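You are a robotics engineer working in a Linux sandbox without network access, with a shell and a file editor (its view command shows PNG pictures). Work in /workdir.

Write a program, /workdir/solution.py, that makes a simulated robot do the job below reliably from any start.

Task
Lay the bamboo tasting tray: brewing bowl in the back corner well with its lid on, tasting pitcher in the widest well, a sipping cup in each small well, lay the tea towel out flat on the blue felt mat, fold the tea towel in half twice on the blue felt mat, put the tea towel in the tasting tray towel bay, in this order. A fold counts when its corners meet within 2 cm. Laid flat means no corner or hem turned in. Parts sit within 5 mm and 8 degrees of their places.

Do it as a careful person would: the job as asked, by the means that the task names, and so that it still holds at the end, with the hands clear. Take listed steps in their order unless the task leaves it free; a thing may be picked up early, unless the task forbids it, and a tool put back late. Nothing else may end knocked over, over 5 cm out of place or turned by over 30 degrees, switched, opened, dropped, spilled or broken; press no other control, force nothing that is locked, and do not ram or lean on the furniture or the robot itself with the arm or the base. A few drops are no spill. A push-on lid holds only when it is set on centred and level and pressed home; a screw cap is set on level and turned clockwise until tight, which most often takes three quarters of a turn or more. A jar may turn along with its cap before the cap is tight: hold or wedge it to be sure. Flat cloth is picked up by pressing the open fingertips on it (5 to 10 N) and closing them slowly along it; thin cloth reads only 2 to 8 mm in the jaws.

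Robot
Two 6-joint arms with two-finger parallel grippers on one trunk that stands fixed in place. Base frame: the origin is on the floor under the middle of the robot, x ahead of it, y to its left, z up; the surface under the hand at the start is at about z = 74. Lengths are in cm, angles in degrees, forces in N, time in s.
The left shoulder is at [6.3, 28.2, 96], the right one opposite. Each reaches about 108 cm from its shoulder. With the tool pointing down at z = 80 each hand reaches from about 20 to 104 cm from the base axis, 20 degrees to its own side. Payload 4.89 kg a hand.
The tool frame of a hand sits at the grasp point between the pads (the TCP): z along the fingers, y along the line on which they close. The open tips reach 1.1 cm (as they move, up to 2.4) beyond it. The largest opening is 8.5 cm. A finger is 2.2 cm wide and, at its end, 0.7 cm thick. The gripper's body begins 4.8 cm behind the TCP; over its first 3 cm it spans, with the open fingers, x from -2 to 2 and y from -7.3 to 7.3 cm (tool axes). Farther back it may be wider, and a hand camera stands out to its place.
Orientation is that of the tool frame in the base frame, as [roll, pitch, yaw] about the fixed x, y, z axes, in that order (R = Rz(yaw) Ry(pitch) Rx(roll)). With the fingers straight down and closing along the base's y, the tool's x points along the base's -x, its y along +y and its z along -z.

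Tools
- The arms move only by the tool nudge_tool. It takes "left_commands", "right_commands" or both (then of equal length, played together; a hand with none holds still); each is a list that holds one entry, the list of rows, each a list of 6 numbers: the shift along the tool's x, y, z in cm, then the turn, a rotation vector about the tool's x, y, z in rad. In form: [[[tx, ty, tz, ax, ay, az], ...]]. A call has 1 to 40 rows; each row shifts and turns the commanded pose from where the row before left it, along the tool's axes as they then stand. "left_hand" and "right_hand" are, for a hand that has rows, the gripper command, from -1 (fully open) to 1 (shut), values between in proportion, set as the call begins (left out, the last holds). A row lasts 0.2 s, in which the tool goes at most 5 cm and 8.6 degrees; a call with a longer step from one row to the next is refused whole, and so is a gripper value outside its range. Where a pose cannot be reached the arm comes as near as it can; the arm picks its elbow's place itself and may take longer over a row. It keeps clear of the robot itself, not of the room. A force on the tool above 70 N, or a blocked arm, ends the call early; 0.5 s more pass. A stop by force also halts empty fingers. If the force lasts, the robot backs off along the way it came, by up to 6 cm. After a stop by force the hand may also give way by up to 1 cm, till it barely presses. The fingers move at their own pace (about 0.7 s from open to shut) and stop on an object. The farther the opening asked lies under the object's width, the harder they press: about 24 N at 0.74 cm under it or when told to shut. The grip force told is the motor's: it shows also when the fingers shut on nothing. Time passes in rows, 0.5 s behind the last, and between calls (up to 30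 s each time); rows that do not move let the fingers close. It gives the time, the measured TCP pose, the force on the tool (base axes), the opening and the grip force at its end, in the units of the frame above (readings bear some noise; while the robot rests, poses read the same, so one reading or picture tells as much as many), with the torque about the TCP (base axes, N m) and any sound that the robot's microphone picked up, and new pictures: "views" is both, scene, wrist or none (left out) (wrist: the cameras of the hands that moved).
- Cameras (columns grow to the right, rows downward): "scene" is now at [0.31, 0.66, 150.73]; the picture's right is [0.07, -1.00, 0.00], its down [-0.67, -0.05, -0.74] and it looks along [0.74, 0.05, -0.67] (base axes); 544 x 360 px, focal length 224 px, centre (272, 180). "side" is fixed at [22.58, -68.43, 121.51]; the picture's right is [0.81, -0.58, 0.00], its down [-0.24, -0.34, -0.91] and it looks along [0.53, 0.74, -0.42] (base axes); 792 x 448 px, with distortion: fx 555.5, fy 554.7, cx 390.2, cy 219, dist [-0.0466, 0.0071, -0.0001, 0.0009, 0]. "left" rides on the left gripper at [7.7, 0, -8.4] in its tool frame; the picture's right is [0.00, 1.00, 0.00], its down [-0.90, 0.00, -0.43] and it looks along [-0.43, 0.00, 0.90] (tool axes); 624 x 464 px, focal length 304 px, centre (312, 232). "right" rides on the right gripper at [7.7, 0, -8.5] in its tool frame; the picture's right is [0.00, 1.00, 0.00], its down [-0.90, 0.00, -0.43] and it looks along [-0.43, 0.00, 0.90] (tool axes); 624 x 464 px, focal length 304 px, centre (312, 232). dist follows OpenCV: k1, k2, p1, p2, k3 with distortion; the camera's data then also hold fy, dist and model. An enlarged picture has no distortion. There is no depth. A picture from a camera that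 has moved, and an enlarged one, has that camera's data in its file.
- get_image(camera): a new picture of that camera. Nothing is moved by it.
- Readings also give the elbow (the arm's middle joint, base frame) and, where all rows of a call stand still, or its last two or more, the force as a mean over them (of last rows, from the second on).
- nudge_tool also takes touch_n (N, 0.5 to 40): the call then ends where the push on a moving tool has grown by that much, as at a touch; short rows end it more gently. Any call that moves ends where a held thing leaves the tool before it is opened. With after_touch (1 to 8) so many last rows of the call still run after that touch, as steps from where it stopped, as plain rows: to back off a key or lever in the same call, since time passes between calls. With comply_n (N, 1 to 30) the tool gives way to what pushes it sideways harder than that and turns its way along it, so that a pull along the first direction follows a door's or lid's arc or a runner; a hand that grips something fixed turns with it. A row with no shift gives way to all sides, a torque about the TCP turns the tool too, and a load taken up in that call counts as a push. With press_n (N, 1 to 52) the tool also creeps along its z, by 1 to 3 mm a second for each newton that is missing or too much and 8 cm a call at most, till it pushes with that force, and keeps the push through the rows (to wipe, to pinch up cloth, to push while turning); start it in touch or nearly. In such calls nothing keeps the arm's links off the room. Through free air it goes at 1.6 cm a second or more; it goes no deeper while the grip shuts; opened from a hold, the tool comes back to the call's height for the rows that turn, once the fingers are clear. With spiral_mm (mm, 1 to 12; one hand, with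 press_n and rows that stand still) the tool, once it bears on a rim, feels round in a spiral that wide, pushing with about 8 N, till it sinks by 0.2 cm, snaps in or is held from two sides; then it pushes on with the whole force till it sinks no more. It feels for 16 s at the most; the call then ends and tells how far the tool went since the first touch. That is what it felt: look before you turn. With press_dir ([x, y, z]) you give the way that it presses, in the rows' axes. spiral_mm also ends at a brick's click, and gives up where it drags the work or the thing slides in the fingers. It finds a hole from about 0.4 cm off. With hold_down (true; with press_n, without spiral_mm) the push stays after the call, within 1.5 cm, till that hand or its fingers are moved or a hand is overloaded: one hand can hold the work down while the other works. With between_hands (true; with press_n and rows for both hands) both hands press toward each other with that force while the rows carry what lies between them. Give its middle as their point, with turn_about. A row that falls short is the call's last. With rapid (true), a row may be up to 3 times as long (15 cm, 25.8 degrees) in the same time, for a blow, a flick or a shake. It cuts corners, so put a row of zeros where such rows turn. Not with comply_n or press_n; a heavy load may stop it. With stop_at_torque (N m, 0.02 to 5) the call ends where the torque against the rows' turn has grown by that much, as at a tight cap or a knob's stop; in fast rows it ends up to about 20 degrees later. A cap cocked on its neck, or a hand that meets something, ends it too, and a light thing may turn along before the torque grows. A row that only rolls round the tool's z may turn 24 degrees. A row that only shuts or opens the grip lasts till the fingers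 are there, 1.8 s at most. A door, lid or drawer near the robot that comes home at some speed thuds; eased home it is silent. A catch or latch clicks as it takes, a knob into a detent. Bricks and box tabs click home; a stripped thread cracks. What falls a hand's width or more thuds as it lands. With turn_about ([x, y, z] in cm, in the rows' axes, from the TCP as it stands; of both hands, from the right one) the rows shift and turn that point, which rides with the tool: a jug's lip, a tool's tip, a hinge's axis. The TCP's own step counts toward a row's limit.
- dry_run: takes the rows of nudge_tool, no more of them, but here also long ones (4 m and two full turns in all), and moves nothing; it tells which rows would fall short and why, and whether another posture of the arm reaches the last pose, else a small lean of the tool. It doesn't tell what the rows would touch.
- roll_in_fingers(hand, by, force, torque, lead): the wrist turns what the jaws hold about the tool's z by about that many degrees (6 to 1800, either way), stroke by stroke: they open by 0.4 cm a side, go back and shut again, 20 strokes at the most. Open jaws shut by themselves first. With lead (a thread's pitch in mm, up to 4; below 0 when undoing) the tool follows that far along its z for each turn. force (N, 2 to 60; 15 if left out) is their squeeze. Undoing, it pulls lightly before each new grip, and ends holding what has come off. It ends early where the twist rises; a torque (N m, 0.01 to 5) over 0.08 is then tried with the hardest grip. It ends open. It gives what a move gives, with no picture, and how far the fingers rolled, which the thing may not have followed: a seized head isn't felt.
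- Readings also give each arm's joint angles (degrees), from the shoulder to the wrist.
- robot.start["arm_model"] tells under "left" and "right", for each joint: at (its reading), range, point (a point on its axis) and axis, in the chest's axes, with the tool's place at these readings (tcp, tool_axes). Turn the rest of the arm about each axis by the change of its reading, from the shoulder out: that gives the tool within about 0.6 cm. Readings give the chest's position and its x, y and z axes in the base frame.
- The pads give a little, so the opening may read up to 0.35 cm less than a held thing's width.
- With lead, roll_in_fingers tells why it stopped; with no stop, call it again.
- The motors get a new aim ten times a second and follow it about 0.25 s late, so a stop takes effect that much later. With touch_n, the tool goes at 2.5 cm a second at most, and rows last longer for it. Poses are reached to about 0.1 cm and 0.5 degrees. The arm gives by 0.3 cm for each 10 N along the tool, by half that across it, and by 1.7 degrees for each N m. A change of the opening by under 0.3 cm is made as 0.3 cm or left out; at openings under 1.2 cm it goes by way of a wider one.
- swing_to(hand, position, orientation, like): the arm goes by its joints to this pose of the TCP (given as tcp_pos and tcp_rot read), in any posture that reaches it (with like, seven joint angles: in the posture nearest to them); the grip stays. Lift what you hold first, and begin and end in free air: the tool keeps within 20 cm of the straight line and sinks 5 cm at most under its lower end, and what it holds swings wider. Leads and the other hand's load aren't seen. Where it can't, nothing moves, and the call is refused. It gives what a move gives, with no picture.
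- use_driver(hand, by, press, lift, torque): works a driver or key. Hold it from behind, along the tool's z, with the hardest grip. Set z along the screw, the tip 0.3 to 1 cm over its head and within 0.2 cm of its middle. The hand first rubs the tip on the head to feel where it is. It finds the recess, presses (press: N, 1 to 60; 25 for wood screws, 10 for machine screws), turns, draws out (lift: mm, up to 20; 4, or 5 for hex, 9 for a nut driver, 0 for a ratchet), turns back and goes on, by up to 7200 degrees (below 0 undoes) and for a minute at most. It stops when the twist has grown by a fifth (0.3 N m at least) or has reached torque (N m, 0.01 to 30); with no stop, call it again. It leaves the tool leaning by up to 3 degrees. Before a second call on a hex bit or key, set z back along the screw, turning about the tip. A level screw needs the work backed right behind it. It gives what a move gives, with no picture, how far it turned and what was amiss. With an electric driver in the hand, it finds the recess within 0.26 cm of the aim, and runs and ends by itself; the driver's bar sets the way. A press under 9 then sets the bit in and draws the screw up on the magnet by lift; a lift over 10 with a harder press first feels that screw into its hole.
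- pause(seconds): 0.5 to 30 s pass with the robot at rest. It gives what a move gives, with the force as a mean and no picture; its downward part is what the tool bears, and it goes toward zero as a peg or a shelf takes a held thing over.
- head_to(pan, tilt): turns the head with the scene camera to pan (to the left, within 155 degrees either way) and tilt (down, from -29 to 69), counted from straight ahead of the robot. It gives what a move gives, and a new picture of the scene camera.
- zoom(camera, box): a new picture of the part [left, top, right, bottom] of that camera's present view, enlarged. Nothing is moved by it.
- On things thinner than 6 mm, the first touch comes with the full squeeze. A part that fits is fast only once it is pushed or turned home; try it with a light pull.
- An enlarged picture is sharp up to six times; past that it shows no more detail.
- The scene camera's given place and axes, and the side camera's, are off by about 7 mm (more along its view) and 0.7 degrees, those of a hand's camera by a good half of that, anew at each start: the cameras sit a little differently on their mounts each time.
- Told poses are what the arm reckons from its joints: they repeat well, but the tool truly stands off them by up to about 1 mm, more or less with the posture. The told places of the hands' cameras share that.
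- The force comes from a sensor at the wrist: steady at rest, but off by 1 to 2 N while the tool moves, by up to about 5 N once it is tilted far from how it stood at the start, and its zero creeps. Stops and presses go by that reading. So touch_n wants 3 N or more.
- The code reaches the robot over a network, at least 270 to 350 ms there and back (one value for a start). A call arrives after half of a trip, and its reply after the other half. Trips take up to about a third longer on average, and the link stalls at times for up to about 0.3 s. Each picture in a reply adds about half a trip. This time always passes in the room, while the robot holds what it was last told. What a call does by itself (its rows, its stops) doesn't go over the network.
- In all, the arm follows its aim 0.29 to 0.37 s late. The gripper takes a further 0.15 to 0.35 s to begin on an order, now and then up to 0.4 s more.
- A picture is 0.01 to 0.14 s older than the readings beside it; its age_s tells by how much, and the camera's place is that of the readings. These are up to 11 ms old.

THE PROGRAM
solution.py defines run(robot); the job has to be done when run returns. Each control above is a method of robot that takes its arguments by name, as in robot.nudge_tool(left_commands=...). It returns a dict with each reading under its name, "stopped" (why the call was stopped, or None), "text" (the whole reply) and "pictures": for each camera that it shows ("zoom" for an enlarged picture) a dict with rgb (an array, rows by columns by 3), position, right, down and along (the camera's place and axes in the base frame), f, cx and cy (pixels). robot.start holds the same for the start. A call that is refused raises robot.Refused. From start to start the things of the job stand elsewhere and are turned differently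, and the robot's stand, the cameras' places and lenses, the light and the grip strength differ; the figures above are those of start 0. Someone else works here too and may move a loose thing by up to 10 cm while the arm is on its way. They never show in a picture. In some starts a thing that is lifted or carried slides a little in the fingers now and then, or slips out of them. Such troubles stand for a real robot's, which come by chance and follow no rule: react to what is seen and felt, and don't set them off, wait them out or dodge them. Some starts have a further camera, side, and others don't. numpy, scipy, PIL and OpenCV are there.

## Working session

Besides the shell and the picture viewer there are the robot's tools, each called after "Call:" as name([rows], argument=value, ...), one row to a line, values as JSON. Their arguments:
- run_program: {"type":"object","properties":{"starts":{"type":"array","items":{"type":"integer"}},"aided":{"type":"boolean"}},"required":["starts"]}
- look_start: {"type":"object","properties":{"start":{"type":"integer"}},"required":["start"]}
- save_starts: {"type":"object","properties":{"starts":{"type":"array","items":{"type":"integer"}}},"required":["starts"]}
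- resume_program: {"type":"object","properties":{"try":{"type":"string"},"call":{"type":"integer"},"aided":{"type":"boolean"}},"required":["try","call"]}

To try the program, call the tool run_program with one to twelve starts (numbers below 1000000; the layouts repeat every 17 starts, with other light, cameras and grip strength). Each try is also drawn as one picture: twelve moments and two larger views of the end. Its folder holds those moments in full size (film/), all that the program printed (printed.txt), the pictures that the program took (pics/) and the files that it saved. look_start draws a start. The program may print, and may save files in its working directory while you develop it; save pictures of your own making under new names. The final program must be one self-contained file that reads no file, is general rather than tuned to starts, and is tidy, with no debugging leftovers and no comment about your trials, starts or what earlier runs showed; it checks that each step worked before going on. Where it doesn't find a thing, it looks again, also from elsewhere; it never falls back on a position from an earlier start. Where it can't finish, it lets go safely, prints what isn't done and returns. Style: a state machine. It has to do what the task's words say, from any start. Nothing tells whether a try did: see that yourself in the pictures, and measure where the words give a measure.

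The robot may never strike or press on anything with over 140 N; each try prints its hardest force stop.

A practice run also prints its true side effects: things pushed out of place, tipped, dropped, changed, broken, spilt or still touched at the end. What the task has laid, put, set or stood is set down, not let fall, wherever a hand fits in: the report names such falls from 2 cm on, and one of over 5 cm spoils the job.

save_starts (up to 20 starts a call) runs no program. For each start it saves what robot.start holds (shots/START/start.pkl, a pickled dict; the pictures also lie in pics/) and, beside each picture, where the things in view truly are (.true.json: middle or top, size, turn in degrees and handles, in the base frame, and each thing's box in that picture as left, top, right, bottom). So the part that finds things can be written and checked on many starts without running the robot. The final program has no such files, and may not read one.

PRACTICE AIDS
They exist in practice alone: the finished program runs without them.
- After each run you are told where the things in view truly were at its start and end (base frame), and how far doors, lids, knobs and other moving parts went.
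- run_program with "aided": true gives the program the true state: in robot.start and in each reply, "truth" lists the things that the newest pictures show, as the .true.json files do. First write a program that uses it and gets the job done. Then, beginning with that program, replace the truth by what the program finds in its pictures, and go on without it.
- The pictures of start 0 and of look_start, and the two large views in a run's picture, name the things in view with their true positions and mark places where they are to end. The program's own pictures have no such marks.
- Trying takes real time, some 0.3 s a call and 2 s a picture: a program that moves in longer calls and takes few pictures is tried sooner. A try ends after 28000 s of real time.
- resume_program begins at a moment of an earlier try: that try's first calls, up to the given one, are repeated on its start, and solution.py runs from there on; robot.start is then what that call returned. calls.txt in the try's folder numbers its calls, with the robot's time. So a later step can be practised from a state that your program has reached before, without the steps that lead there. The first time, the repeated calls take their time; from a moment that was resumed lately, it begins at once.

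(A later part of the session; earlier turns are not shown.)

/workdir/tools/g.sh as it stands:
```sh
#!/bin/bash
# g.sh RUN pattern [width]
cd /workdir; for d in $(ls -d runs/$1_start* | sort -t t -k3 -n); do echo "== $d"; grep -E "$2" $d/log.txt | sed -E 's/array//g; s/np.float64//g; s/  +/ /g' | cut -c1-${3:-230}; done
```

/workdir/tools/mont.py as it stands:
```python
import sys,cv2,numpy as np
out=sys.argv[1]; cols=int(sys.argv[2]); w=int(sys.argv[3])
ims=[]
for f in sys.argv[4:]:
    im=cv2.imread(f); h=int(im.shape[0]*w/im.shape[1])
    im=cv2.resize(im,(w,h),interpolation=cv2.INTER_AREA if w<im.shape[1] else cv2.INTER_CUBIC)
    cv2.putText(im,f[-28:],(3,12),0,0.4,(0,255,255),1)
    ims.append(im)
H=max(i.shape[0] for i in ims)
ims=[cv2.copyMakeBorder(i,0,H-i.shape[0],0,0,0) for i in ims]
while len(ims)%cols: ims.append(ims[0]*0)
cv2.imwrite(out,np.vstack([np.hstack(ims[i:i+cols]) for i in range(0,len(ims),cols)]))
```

```bash
cd /workdir; cat src/p8_job.py src/p2_mat.py src/p4_serve.py
```

```text
# ---------------------------------------------------------------- the job

class Job:
    """A state machine: each state is a method that does one step, checks it and gives the next state."""

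    def __init__(self, robot):
        self.robot = robot
        self.body = Body(robot)
        self.mat = self.table = None
        self.visits = Counter()
        self.to_do = ["lay the tea things in the tray", "lay the towel out flat", "fold the towel twice",
                      "put the towel in the bay"]
        self.fallback = self.find_mat
        self.bowl_offset = np.zeros(2)
        self.thing = self.grip = self.turn_by = self.target = None

    def run(self):
        state = self.find_mat
        while state is not None:
            self.visits[state.__name__] += 1
            if self.visits[state.__name__] > MOST_VISITS.get(state.__name__, 12):
                break
            try:
                state = state()
            except (Trouble, self.robot.Refused) as trouble:
                print(f"{state.__name__}: {trouble}")
                self.let_go()
                state = self.fallback
        self.let_go()
        print("Not done: " + "; ".join(self.to_do) if self.to_do else "Done.")

    def let_go(self):
        """Set down whatever the hands hold, open them and lift them clear."""
        body = self.body
        for hand in HANDS:
            if body.squeeze(hand) > 2 and body.opening(hand) > 1.2:
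                body.shift([hand], (TABLE_Z + 2 - body.position(hand)[2]) * UP, step=0.3, touch_n=4)
                body.hold([hand], opening=min(body.opening(hand) + 1.8, MAX_OPENING))
            if body.position(hand)[2] < TABLE_Z + 14:
                body.shift([hand], (TABLE_Z + 15 - body.position(hand)[2]) * UP)
            if body.opening(hand) < MAX_OPENING - 0.3:
                body.hold([hand], opening=MAX_OPENING)

    def park(self, hand):
        place = self.mat.centre + (-17, 34 * SIDE[hand])
        self.body.travel(hand, (lifted(place, TABLE_Z + 28), tool_down()), opening=MAX_OPENING)

    # ---- finding the work place

    def find_mat(self):
        """Find the mat with the head's camera, turning the head if it isn't in the picture."""
        pan = (0, 30, -30)[(self.visits["find_mat"] - 1) % 3]
        view = View.of(self.robot.head_to(pan=pan, tilt=45)["pictures"]["scene"], self.body.gains["scene"])
        view = replace(view, clear=(view.hsv[..., 0] > 211).astype(np.float32) + (view.hsv[..., 0] < 190))
        self.mat = rough_place([view], BLUE, MAT_Z, Rect(np.array([82.0, 0.0]), 0.0, np.array([70.0, 150.0])), 6.0)
        if self.mat is None:
            return self.find_mat
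        return self.calibrate_cameras

    def calibrate_cameras(self):
        """Each hand looks at the mat from several sides, which shows how its camera is really mounted."""
        body = self.body
        for hand, other in (("right", "left"), ("left", "right")):
            self.park(other)
            body.camera_error[hand], views = np.zeros(6), []
            for x, y, z, yaw, lean in ((-4, 3, 29, 80, 0), (-11, 8, 26, 0, 0), (0, 0, 14, 0, 0),
                                       (-1, 3, 16, -90, -15), (-4, 3, 29, -90, 0)):
                place = lifted(self.mat.centre + (x, y * SIDE[hand]), TABLE_Z + z)
                body.travel(hand, (place, tool_down(yaw * SIDE[hand], lean)), opening=MAX_OPENING, settle=1)
                views.append(body.look(hand))
            result = calibrate(views, self.mat.centre)
            if result is None:
                raise Trouble("the mat's outline is not clear")
            body.camera_error[hand], self.mat = result
        body.walls = self.mat.centre + (TABLE_BACK, TABLE_LEFT) + WALL_GAP
        self.table = Table(body, self.mat)
        self.fallback = self.inspect_tray
        return self.inspect_tray

    # ---- the tea things

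    def survey(self):
        """Look over the table's left part, and from further places if something is missing."""
        body, table, views = self.body, self.table, []
        area = Rect(self.mat.centre + (5, 25), 0.0, np.array([58.0, 80.0]))
        for places in (((-1, 8), (5, 24), (9, 41), (-5, 41)), ((-12, -5), (-8, 20), (10, 30), (-8, 48))):
            for place in sorted(places, key=lambda place: place[1], reverse=body.position("left")[1] > 22):
                body.travel("left", (lifted(self.mat.centre + place, TABLE_Z + 23), tool_down(-110, -25)), settle=1)
                views.append(body.look("left"))
            table.tray = find_tray(views, area, table.tray)
            if table.tray is None:
                continue
            table.things = find_things(views, area, table.tray, self.mat)
            lid = self.seated(LID, lifted(table.tray.at(*WELLS[0][1]), WELL_Z + LID_SEAT), 1.5)
            if lid is not None:
                table.things = [thing for thing in table.things if thing.kind is not BOWL]
                table.things.append(Thing(BOWL, lifted(table.tray.at(*WELLS[0][1] + self.bowl_offset), WELL_Z)))
            if len(table.things) + (self.grip is not None) >= sum(kind.count for kind in KINDS):
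                break
        if table.tray is None:
            raise Trouble("the tray is not to be seen")
        return views

    def seated(self, kind, goal, within=0.35):
        return next((thing for thing in self.table.things if thing.kind is kind
                     and dist(thing.foot[:2], goal[:2]) < within and abs(thing.foot[2] - goal[2]) < 0.5), None)

    def goal(self, kind, well):
        if kind is LID:
            return lifted(self.table.tray.at(*well + self.bowl_offset), WELL_Z + LID_SEAT)
        return lifted(self.table.tray.at(*well), WELL_Z)

    def inspect_tray(self):
        """See which things sit in their places, and choose the next one."""
        self.grip = None
        views, table, done = self.survey(), self.table, []
        for kind, well, _ in (WELLS[0], (LID, *WELLS[0][1:]), *WELLS[1:]):
            goal = self.goal(kind, well)
            thing = self.seated(kind, goal)
            if thing is None:
                break
            done.append(thing)
            if kind is BOWL:
                self.bowl_offset = table.tray.local(thing.foot) - well
        else:
            self.to_do.pop(0)
            return self.after_tray()
        spare = [thing for thing in table.things if thing.kind is kind and not any(thing is d for d in done)]
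        if not spare:
            raise Trouble(f"the {kind.name} is not to be seen")
        self.thing, self.target = min(spare, key=lambda thing: dist(thing.foot, goal)), goal
        self.turn_by = wrap(table.tray.yaw - spout_heading(views, self.thing)) if kind is PITCHER else None
        return self.take_thing

    def ignored(self):
        """The things that the held one may come close to."""
        return [self.thing] + [thing for thing in self.table.things if thing.kind is BOWL and self.thing.kind is LID
                               and thing.foot[2] > TABLE_Z + 1]

    def take_thing(self):
        """Come down on the thing, looking again on the way, and grip it."""
        body, table, thing = self.body, self.table, self.thing
        kind = thing.kind
        grip = table.plan_grip(thing, self.target, self.ignored(), self.turn_by)
        if grip is None:
            self.target, self.turn_by = table.free_spot(thing), None
            grip = table.plan_grip(thing, self.target, self.ignored(), None)
        if grip is None:
            raise Trouble(f"no way to take the {kind.name}")
        body.travel("left", raised(grip.pose(thing.foot), HOVER), opening=MAX_OPENING, settle=1)
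        for height in (kind.bite + 1.5, 0.0):
            view = body.look("left")
            seen = locate([view], kind, thing.foot, 1.0)
            if seen.score < LEAST_SCORE or dist(seen.foot, thing.foot) > 0.7 or self.neighbour_moved(view):
                self.let_go()
                return self.inspect_tray
            thing.foot = seen.foot
            if height:
                body.go({"left": [raised(grip.pose(thing.foot), height)]}, step=2.5, opening=grip.opening, settle=1)
        if body.move({"left": [grip.pose(thing.foot)]}, step=0.3, touch_n=5):
            if body.position("left")[2] > grip.pose(thing.foot)[0][2] + 0.4:
                raise Trouble(f"the fingers met something beside the {kind.name}")
            body.shift(["left"], 0.12 * UP)
        body.hold(["left"], opening=max(kind.grip_width - 1.2, 0.0))
        if abs(body.opening("left") - kind.grip_width) > 0.55 or body.squeeze("left") < 5:
            body.hold(["left"], opening=grip.opening)
            raise Trouble(f"the {kind.name} is not in the fingers")
        self.grip = grip
        return self.carry_thing

    def neighbour_moved(self, view):
        """Whether a thing that this picture should show is gone from its place."""
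        for thing in self.table.things:
            rim = lifted(thing.foot[:2] + thing.kind.radius * direction(np.arange(0, 360, 30)).T, thing.top)
            if (thing is not self.thing and thing.foot[2] < TABLE_Z + 1 and dist(thing.foot, self.thing.foot) < 18
                    and view.sample(view.clear, rim[None]).min() > 0.9
                    and locate([view], thing.kind, thing.foot, 0.8).score < 0.7 * LEAST_SCORE):
                return True
        return False

    def carry_thing(self):
        """Lift the thing and carry it low to its place; it goes back if it slides or the tray has moved."""
        body, table, grip, thing = self.body, self.table, self.grip, self.thing
        foot = body.position("left") - grip.pose(np.zeros(3))[0]
        cost, release = table.best_release(grip, self.target, self.ignored(), self.turn_by)
        if cost == np.inf:
            raise Trouble(f"no room to set the {thing.kind.name} down")
        path = table.carry_path(grip, foot, release, self.target, self.ignored())
        gripped = body.look("left")
        body.go({"left": path[:1]}, step=1.2, settle=2)
        if sameness(gripped, body.look("left"), thing) < LEAST_SAMENESS:
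            print(f"The {thing.kind.name} has slid in the fingers.")
            self.target = foot
            return self.set_thing_down
        body.go({"left": path[1:]}, step=2.5, settle=1)
        if body.opening("left") < thing.kind.grip_width - 0.8:
            raise Trouble(f"the {thing.kind.name} has left the fingers")
        if table.tray.outside(self.target) < 0 and fit_tray([body.look("left")], table.tray, 0.45)[1] < 0.2:
            print("The tray is no longer where it was.")
            body.go({"left": path[-2::-1]}, step=2.5)
            self.target = foot
        else:
            self.grip = release
        return self.set_thing_down

    def set_thing_down(self):
        """Lower the thing till it touches; if it meets the edge of its seat, feel round for the lowest spot."""
        body = self.body
        position, rotation = self.grip.pose(self.target)

        def height_at(offset, rise):
            for stop, rise in ((0.7, rise), (-1.3, 0.0)):
                z = body.position("left")[2] + rise
                body.go({"left": [raised(body.pose("left"), rise), (lifted(position[:2] + offset, z), rotation)]},
                        step=0.5)
                if body.shift(["left"], (position[2] + stop - z) * UP, step=0.13, touch_n=3.5):
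                    break
            return body.position("left")[2] - position[2]

        offsets = [np.zeros(2), *(0.35 * direction(np.arange(0, 360, 60)).T)]
        heights = [height_at(offsets[0], 0.0)]
        if self.table.tray.outside(self.target) < 0:
            while heights[-1] > max(0.27, heights[0] - 0.25) and len(heights) < len(offsets):
                heights.append(height_at(offsets[len(heights)], 0.9))
            if heights[-1] > max(0.27, heights[0] - 0.25):
                height_at(offsets[0], 0.9)
        body.hold(["left"], opening=self.grip.opening)
        body.shift(["left"], (HOVER - 2) * UP, step=2.0)
        body.hold(["left"], opening=MAX_OPENING)
        return self.inspect_tray


MOST_VISITS = {"find_mat": 6, "calibrate_cameras": 3, "inspect_tray": 20, "take_thing": 16, "carry_thing": 14,
               "set_thing_down": 14}


def run(robot):
    Job(robot).run()
# ---------------------------------------------------------------- the mat and the cameras

def largest(mask):
    """The largest connected part of a mask."""
    labels, count = ndimage.label(mask)
    return labels == 1 + np.argmax(np.bincount(labels.ravel(), minlength=2)[1:]) if count else labels > 0


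def mat_outline(view):
    """Pixels on the mat's edge, where it borders on the bare table."""
    mat = ndimage.binary_fill_holes(largest(ndimage.binary_opening(view.coloured(BLUE) * view.clear > 0, iterations=2)))
    if mat.sum() < 2000:
        return np.zeros((0, 2))
    light = cv2.GaussianBlur(view.rgb[..., 0], (0, 0), 0.8)
    dark, bright = ndimage.minimum_filter(light, 9), ndimage.maximum_filter(light, 9)
    rim = ndimage.binary_dilation(mat, iterations=3) & ~ndimage.binary_erosion(mat, iterations=3)
    hidden = (view.clear == 0) | (view.coloured(RED) + view.coloured(BAMBOO) > 0)
    rim &= (bright > 1.6 * dark) & ~ndimage.binary_dilation(hidden, iterations=5, border_value=1)
    level = light - (dark + bright) / 2
    points = []
    for step in np.eye(2, dtype=int):
        following = np.roll(level, -step[::-1], (0, 1))
        rows, columns = np.nonzero(rim & (level * following < 0))
        share = level[rows, columns] / (level - following)[rows, columns]
        points.append(np.column_stack([columns, rows]) + 0.5 + share[:, None] * step)
    return np.vstack(points)


def calibrate(views, near):
    """A camera's mounting error and the mat, from the mat's outline in views with different headings."""
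    outlines = [mat_outline(view)[::3] for view in views]
    guess = rough_place(views, BLUE, MAT_Z, Rect(near, 0.0, np.full(2, 60.0)), 7.0)
    if guess is None or min(map(len, outlines)) < 50:
        return None

    def misses(p):
        """The outline's distances from the rectangle, as angles of view."""
        mat = Rect(p[6:8], p[8], p[9:])
        moved = [view.shifted(p) for view in views]
        return np.concatenate([mat.outside(view.on_plane(pixels, MAT_Z)) / (view.position[2] - MAT_Z)
                               for view, pixels in zip(moved, outlines)])

    def cost(p, tolerance):
        fit = tolerance * np.tanh(misses(p) / tolerance)
        return np.r_[fit / 0.0007 * np.sqrt(8 * len(views) / len(fit)), p[:3] / 0.5, p[3:6] / 0.007]

    p = np.r_[np.zeros(6), guess.centre, guess.yaw, guess.size]
    for tolerance in (0.03, 0.01, 0.003):
        p = least_squares(cost, p, args=(tolerance,), x_scale="jac").x
    if np.percentile(np.abs(misses(p)), 60) > 0.003:
        return None
    return p[:6], Rect(p[6:8], p[8], p[9:])


# ---------------------------------------------------------------- taking and setting down tea things

@dataclass
class Grip:
    """How the tool stands to a thing's foot: its yaw, and its lean about the closing line."""
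    kind: Kind
    yaw: float
    lean: float

    @property
    def opening(self):
        return min(self.kind.grip_width + 1.8, MAX_OPENING)

    def pose(self, foot):
        """The pads' lowest corner goes the thing's bite below its top; a steep lean stops short, to reach far."""
        rotation = tool_down(self.yaw, self.lean)
        sine, cosine = np.sin(np.radians(self.lean)), np.cos(np.radians(self.lean))
        aside = 0.7 * sine
        depth = (self.kind.bite - (1.1 - abs(aside)) * abs(sine)) / cosine
        short = 0.09 * (self.kind.bite - 0.8) * max(abs(self.lean) - 30, 0) * unit(lifted(rotation[:, 2], 0.0))
        top = foot + self.kind.height * UP - short
        return top + rotation @ (-aside, 0, depth - tip_reach(self.kind.grip_width)), rotation


def raised(pose, by):
    return pose[0] + by * UP, pose[1]


class Table:
    """What is known of the things on the table, and the planning of grips among them."""

    def __init__(self, body, mat):
        self.body, self.mat = body, mat
        self.tray = None
        self.things = []

    def clearance(self, points, but):
        return min([tray_clearance(self.tray, points), points[:, 2].min() - TABLE_Z + 0.5]
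                   + [thing.clearance(points) for thing in self.things if not any(thing is other for other in but)])

    def grip_cost(self, grip, foot, but):
        """Infinite where the arm cannot come down on the place; else lower the more room it has."""
        pose = grip.pose(foot)
        arm_room = min(self.body.room({"left": raised(pose, by)}) for by in (0.0, HOVER))
        if arm_room < 0.8:
            return np.inf
        finger_room = min(self.clearance(gripper_points(*pose, opening), but)
                          for opening in (grip.opening, grip.kind.grip_width))
        if finger_room < 0.15:
            return np.inf
        return 60 * max(1.0 - finger_room, 0) + 10 * max(2.5 - arm_room, 0) + 0.02 * abs(grip.yaw + 60)

    def best_release(self, grip, goal, but, turn_by):
        """The cost and the grip for setting a held thing down, turned by the wanted angle if it can be."""
        wanted = grip.yaw + (turn_by or 0.0)
        options = [replace(grip, yaw=wrap(wanted + more)) for more in range(0, 360, 15)]
        return min(((self.grip_cost(option, goal, but)
                     + abs(wrap(option.yaw - wanted)) * (0.02 if turn_by is None else 2.0), option)
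                    for option in options), key=lambda pair: pair[0])

    def plan_grip(self, thing, goal, but, turn_by):
        """The grip that suits both the thing's place and its goal best, with as little lean as may be."""
        best, least = None, np.inf
        for lean in sorted(range(-45, 46, 5), key=abs):
            lean_cost = abs(lean) * (1.0 if thing.kind is LID else 0.4)
            if lean_cost > least:
                break
            grips = [Grip(thing.kind, yaw, lean) for yaw in range(-180, 180, 15 if lean < 45 else 5)]
            for cost, grip in sorted(((self.grip_cost(grip, thing.foot, [thing]) + lean_cost, grip)
                                      for grip in grips), key=lambda pair: pair[0])[:1 if turn_by is None else 8]:
                if cost < least:
                    cost += self.best_release(grip, goal, but, turn_by)[0]
                    best, least = (grip, cost) if cost < least else (best, least)
        return best

    def free_spot(self, thing):
        """The nearest level place for the thing that has room all round and lies within easy reach."""
        spots = Patch(self.mat.centre + (0, 20), 26.0, 1.0).points.reshape(-1, 2)
        good = ((np.abs(self.mat.outside(spots)) > 4) & (self.tray.outside(spots) > 7)
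                & (spots[:, 0] > self.mat.centre[0] - 10) & (spots[:, 1] < self.mat.centre[1] + 45)
                & (np.linalg.norm(spots - self.body.arm["left"].base[:2], axis=1) < 93))
        for other in self.things:
            good &= np.linalg.norm(spots - other.foot[:2], axis=1) > 9
        spot = min(spots[good], key=lambda spot: dist(spot, thing.foot[:2]))
        return lifted(spot, MAT_Z if self.mat.outside(spot) < 0 else TABLE_Z)

    def carry_path(self, grip, foot, release, goal, but):
        """The lowest way from foot to above goal that is clear even if the thing slides down the fingers."""
        along = lifted(goal - foot, 0.0)
        share = max(0.5, 1 - 9 / max(np.linalg.norm(along), 1))
        yaws = [np.degrees(self.body.arm["left"].blendable(*end)[3]) for end in (grip.pose(foot), release.pose(goal))]
        between = replace(grip, yaw=np.interp(share, (0, 1), yaws))
        outline = lifted(grip.kind.radius * direction(np.arange(0, 360, 30)).T, 0.9 - grip.kind.bite)
        offset = grip.pose(np.zeros(3))
        lowest = max(RIM_Z + 0.2 + grip.kind.bite, foot[2] + 1.5)
        for low, detour in product(lowest + np.arange(10), (0, -7, 7, -14, 14)):
            via, high = foot + share * along + detour * np.cross(UP, unit(along)), max(low, goal[2] + 1.5)
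            path = [grip.pose(lifted(foot, low)), *(between.pose(lifted(via, z)) for z in sorted({low, high})),
                    release.pose(lifted(goal, high))]
            poses = [step["left"] for step in self.body.steps({"left": path[1:]}, 1.5, {"left": path[0]})]
            points = np.vstack([np.vstack([gripper_points(position, rotation, grip.kind.grip_width),
                                           position - rotation @ offset[1].T @ offset[0] + outline])
                                for position, rotation in poses])
            at_ends = [self.clearance(np.vstack([gripper_points(*pose, grip.kind.grip_width), place + outline]), but)
                       for pose, place in ((path[0], lifted(foot, low)), (path[-1], lifted(goal, high)))]
            if (self.clearance(points, but) > max(min(1.2, min(at_ends) - 0.1), 0.1)
                    and self.body.is_free({"left": path[1:]}, {"left": path[0]})):
                return path
        raise Trouble(f"no way to carry the {grip.kind.name}")
```

```bash
cd /workdir; ls runs/024_start6 runs/024_start6/film; tools/g.sh 024 "VARIANT|GAPS|GRAB|CRASH|MID|CLAMP" 260 | head -150
```

```text
runs/024_start6:
calls.txt
film
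film.png
j_067_f1open_l.png
j_068_f1open_r.png
j_070_f1shut_l.png
j_071_f1shut_r.png
log.txt
pics
printed.txt
s_073_f1hang.png
s_075_f1mid.png
s_079_f1laid.png
solution.py
v_027_it0.png
v_047_it1.png
v_063_fold0.png
v_077_mid.png
v_084_fold1.png
v_092_edge2.png

runs/024_start6/film:
00_0s.png
01_7s.png
02_26s.png
03_38s.png
04_50s.png
05_71s.png
06_90s.png
07_117s.png
08_134s.png
09_153s.png
10_184s.png
11_203s.png
== runs/024_start0
VARIANT keep 3.2 -60
GRAB f0 [(0.23, 23.9), (0.23, 23.7)] [([79.74, 5.68, 74.72]), ([ 80.17, -18.23, 74.91])]
GAPS0 {'03': (3.4, 4.1), '12': (1.8, 1.8)}
CLAMP {'left': ([56.96, 3.58]), 'right': ([ 56.7 , -11.45])} {'left': ([57.75, 1.58]), 'right': ([57.75, -9.45])}
GRAB f1 [(0.2, 23.9), (0.2, 23.7)] [([57.72, 1.64, 74.1 ]), ([57.75, -9.44, 74.12])]
MID {'left': ([63.67, 14.71]), 'right': ([ 64.81, -11.52])} {'left': ([ 0.79, -2. ]), 'right': ([1.05, 2. ])} {}
GAPS1 {'23': (5.2, 5.2)}
GAPS1b {'03': (8.1, 8.6), '23': (6.3, 6.3)}
CLAMP {'left': ([58.19, 8.65]), 'right': ([ 59.49, -11.86])} {'left': ([57.75, 6.65]), 'right': ([57.75, -9.86])}
GRAB bay [(0.0, 19.8), (0.0, 17.5)] [([57.78, 6.69, 74.06]), ([57.78, -9.93, 74.03])]
CRASH Traceback (most recent call last):
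== runs/024_start1
VARIANT press 3.2 -60
GRAB f0 [(0.19, 20.7), (0.24, 20.6)] [([79.46, 5.74, 74.84]), ([ 80.4 , -18.03, 74.82])]
GAPS0 {'03': (1.5, 1.5), '12': (0.8, 0.8)}
GAPS0b {'03': (0.3, 0.4), '12': (0.6, 0.6)}
CLAMP {'left': ([58.64, 3.12]), 'right': ([ 59.82, -10.21])} {'left': ([57.77, 1.12]), 'right': ([57.77, -8.21])}
GRAB f1 [(0.0, 16.7), (0.0, 17.1)] [([57.87, 1.22, 74.11]), ([57.71, -8.26, 74.15])]
CRASH Traceback (most recent call last):
== runs/024_start2
VARIANT push 3.2 -60
GRAB f0 [(0.23, 35.6), (0.23, 35.6)] [([79.94, 5.71, 74.69]), ([ 80.26, -18.16, 74.86])]
GAPS0 {'03': (3.9, 3.9), '12': (1.8, 1.8)}
GAPS0b {'03': (3.9, 3.9), '12': (0.5, 0.5)}
CLAMP {'left': ([64.98, 2.7 ]), 'right': ([ 66.06, -12. ])} {'left': ([57.78, 0.7 ]), 'right': ([ 57.78, -10. ])}
GRAB f1 [(0.0, 27.0), (0.0, 29.1)] [([57.77, 0.7 , 74.12]), ([57.76, -9.99, 74.12])]
CRASH Traceback (most recent call last):
== runs/024_start3
VARIANT keep 4.0 -60
GRAB f0 [(0.24, 30.8), (0.24, 30.6)] [([78.92, 6.06, 74.73]), ([ 79.93, -17.65, 74.81])]
GAPS0 {'03': (0.4, 0.9), '12': (1.6, 1.6)}
CLAMP {'left': ([58.86, 3.61]), 'right': ([ 58.48, -10.47])} {'left': ([57.77, 1.61]), 'right': ([57.77, -8.47])}
GRAB f1 [(0.0, 23.8), (0.21, 30.5)] [([57.74, 1.67, 74.07]), ([57.73, -8.44, 74.1 ])]
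CRASH Traceback (most recent call last):
== runs/024_start4
VARIANT press 4.0 -60
GRAB f0 [(0.25, 23.9), (0.25, 23.7)] [([79.32, 5.8 , 74.9 ]), ([ 80.63, -18.11, 74.78])]
GAPS0 {'03': (1.1, 1.1), '12': (0.7, 0.7)}
GAPS0b {'03': (0.5, 0.5), '12': (0.0, 0.2)}
CLAMP {'left': ([57.63, 0.5 ]), 'right': ([ 64.05, -11.82])} {'left': ([57.82, -1.5 ]), 'right': ([57.82, -9.82])}
GRAB f1 [(0.19, 23.7), (0.0, 17.5)] [([57.81, -1.56, 74.21]), ([57.75, -9.78, 74.1 ])]
CRASH Traceback (most recent call last):
== runs/024_start5
VARIANT push 4.0 -60
GRAB f0 [(0.24, 31.3), (0.24, 31.0)] [([79.39, 5.78, 74.86]), ([ 80.71, -17.89, 74.88])]
GAPS0 {'03': (0.7, 0.7), '12': (0.6, 0.6)}
GAPS0b {'03': (0.7, 0.7), '12': (0.8, 0.9)}
CLAMP {'left': ([65.23, 2.74]), 'right': ([ 65.23, -10.84])} {'left': ([57.91, 0.74]), 'right': ([57.91, -8.84])}
GRAB f1 [(0.0, 22.7), (0.0, 25.0)] [([57.9 , 0.69, 74.12]), ([57.95, -8.78, 74.06])]
CRASH Traceback (most recent call last):
== runs/024_start6
VARIANT keep 3.2 -75
GRAB f0 [(0.24, 12.3), (0.24, 43.3)] [([79.89, 5.62, 74.88]), ([ 80.35, -18.12, 74.85])]
GAPS0 {'03': (0.2, 1.0), '12': (0.5, 0.5)}
CLAMP {'left': ([58.49, 3.53]), 'right': ([ 58.44, -10.6 ])} {'left': ([57.83, 1.53]), 'right': ([57.83, -8.6 ])}
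GRAB f1 [(0.36, 42.9), (0.32, 42.7)] [([57.79, 1.46, 74.08]), ([57.92, -8.6 , 74.2 ])]
MID {'left': ([67.24, 4.46]), 'right': ([66.77, -9.54])} {'left': ([-0.65, -2. ]), 'right': ([-0.6, 2. ])} {'03': (0.7, 0.7), '12': (0.5, 0.5)}
GAPS1 {'01': (2.3, 2.5), '02': (2.8, 3.0), '03': (0.7, 0.8), '12': (0.6, 0.6), '13': (2.0, 2.4), '23': (2.4, 2.8)}
GAPS1b {'01': (0.4, 0.4), '02': (0.8, 0.8), '03': (2.1, 2.2), '12': (0.5, 0.5), '13': (2.4, 2.6), '23': (2.9, 3.0)}
CLAMP {'left': ([60.2 , 4.88]), 'right': ([57.42, -8.55])} {'left': ([57.83, 2.88]), 'right': ([57.83, -6.55])}
CRASH Traceback (most recent call last):
== runs/024_start7
VARIANT press 3.2 -75
GRAB f0 [(0.23, 23.8), (0.23, 24.0)] [([78.97, 5.65, 74.68]), ([ 80.27, -18.13, 74.79])]
GAPS0 {'03': (0.5, 0.6), '12': (0.7, 0.7)}
GAPS0b {'03': (0.3, 0.3), '12': (0.5, 0.5)}
CLAMP {'left': ([58.07, 0.12]), 'right': ([ 64.6 , -12.15])} {'left': ([57.75, -1.88]), 'right': ([ 57.75, -10.15])}
GRAB f1 [(0.0, 19.1), (0.0, 18.6)] [([57.76, -1.9 , 74.2 ]), ([ 57.75, -10.16, 74.08])]
CRASH Traceback (most recent call last):
== runs/024_start8
VARIANT push 3.2 -75
GRAB f0 [(0.25, 25.6), (0.25, 26.1)] [([79.48, 5.82, 74.71]), ([ 80.56, -18.06, 74.8 ])]
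GAPS0 {'03': (1.9, 1.9), '12': (1.0, 1.0)}
GAPS0b {'03': (1.8, 1.9), '12': (1.8, 1.9)}
CLAMP {'left': ([65.03, 3.97]), 'right': ([63.68, -8.51])} {'left': ([57.82, 1.97]), 'right': ([57.82, -6.51])}
CRASH Traceback (most recent call last):
```

```bash
cd /workdir; python3 tools/mont.py out/m.png 4 480 $(ls runs/024_start6/[vsj]_*.png | sort -t_ -k3) ; ls runs/024_start6/[vsj]_*.png | sort -t_ -k3
```

```text
runs/024_start6/v_027_it0.png
runs/024_start6/v_047_it1.png
runs/024_start6/v_063_fold0.png
runs/024_start6/j_067_f1open_l.png
runs/024_start6/j_068_f1open_r.png
runs/024_start6/j_070_f1shut_l.png
runs/024_start6/j_071_f1shut_r.png
runs/024_start6/s_073_f1hang.png
runs/024_start6/s_075_f1mid.png
runs/024_start6/v_077_mid.png
runs/024_start6/s_079_f1laid.png
runs/024_start6/v_084_fold1.png
runs/024_start6/v_092_edge2.png
```

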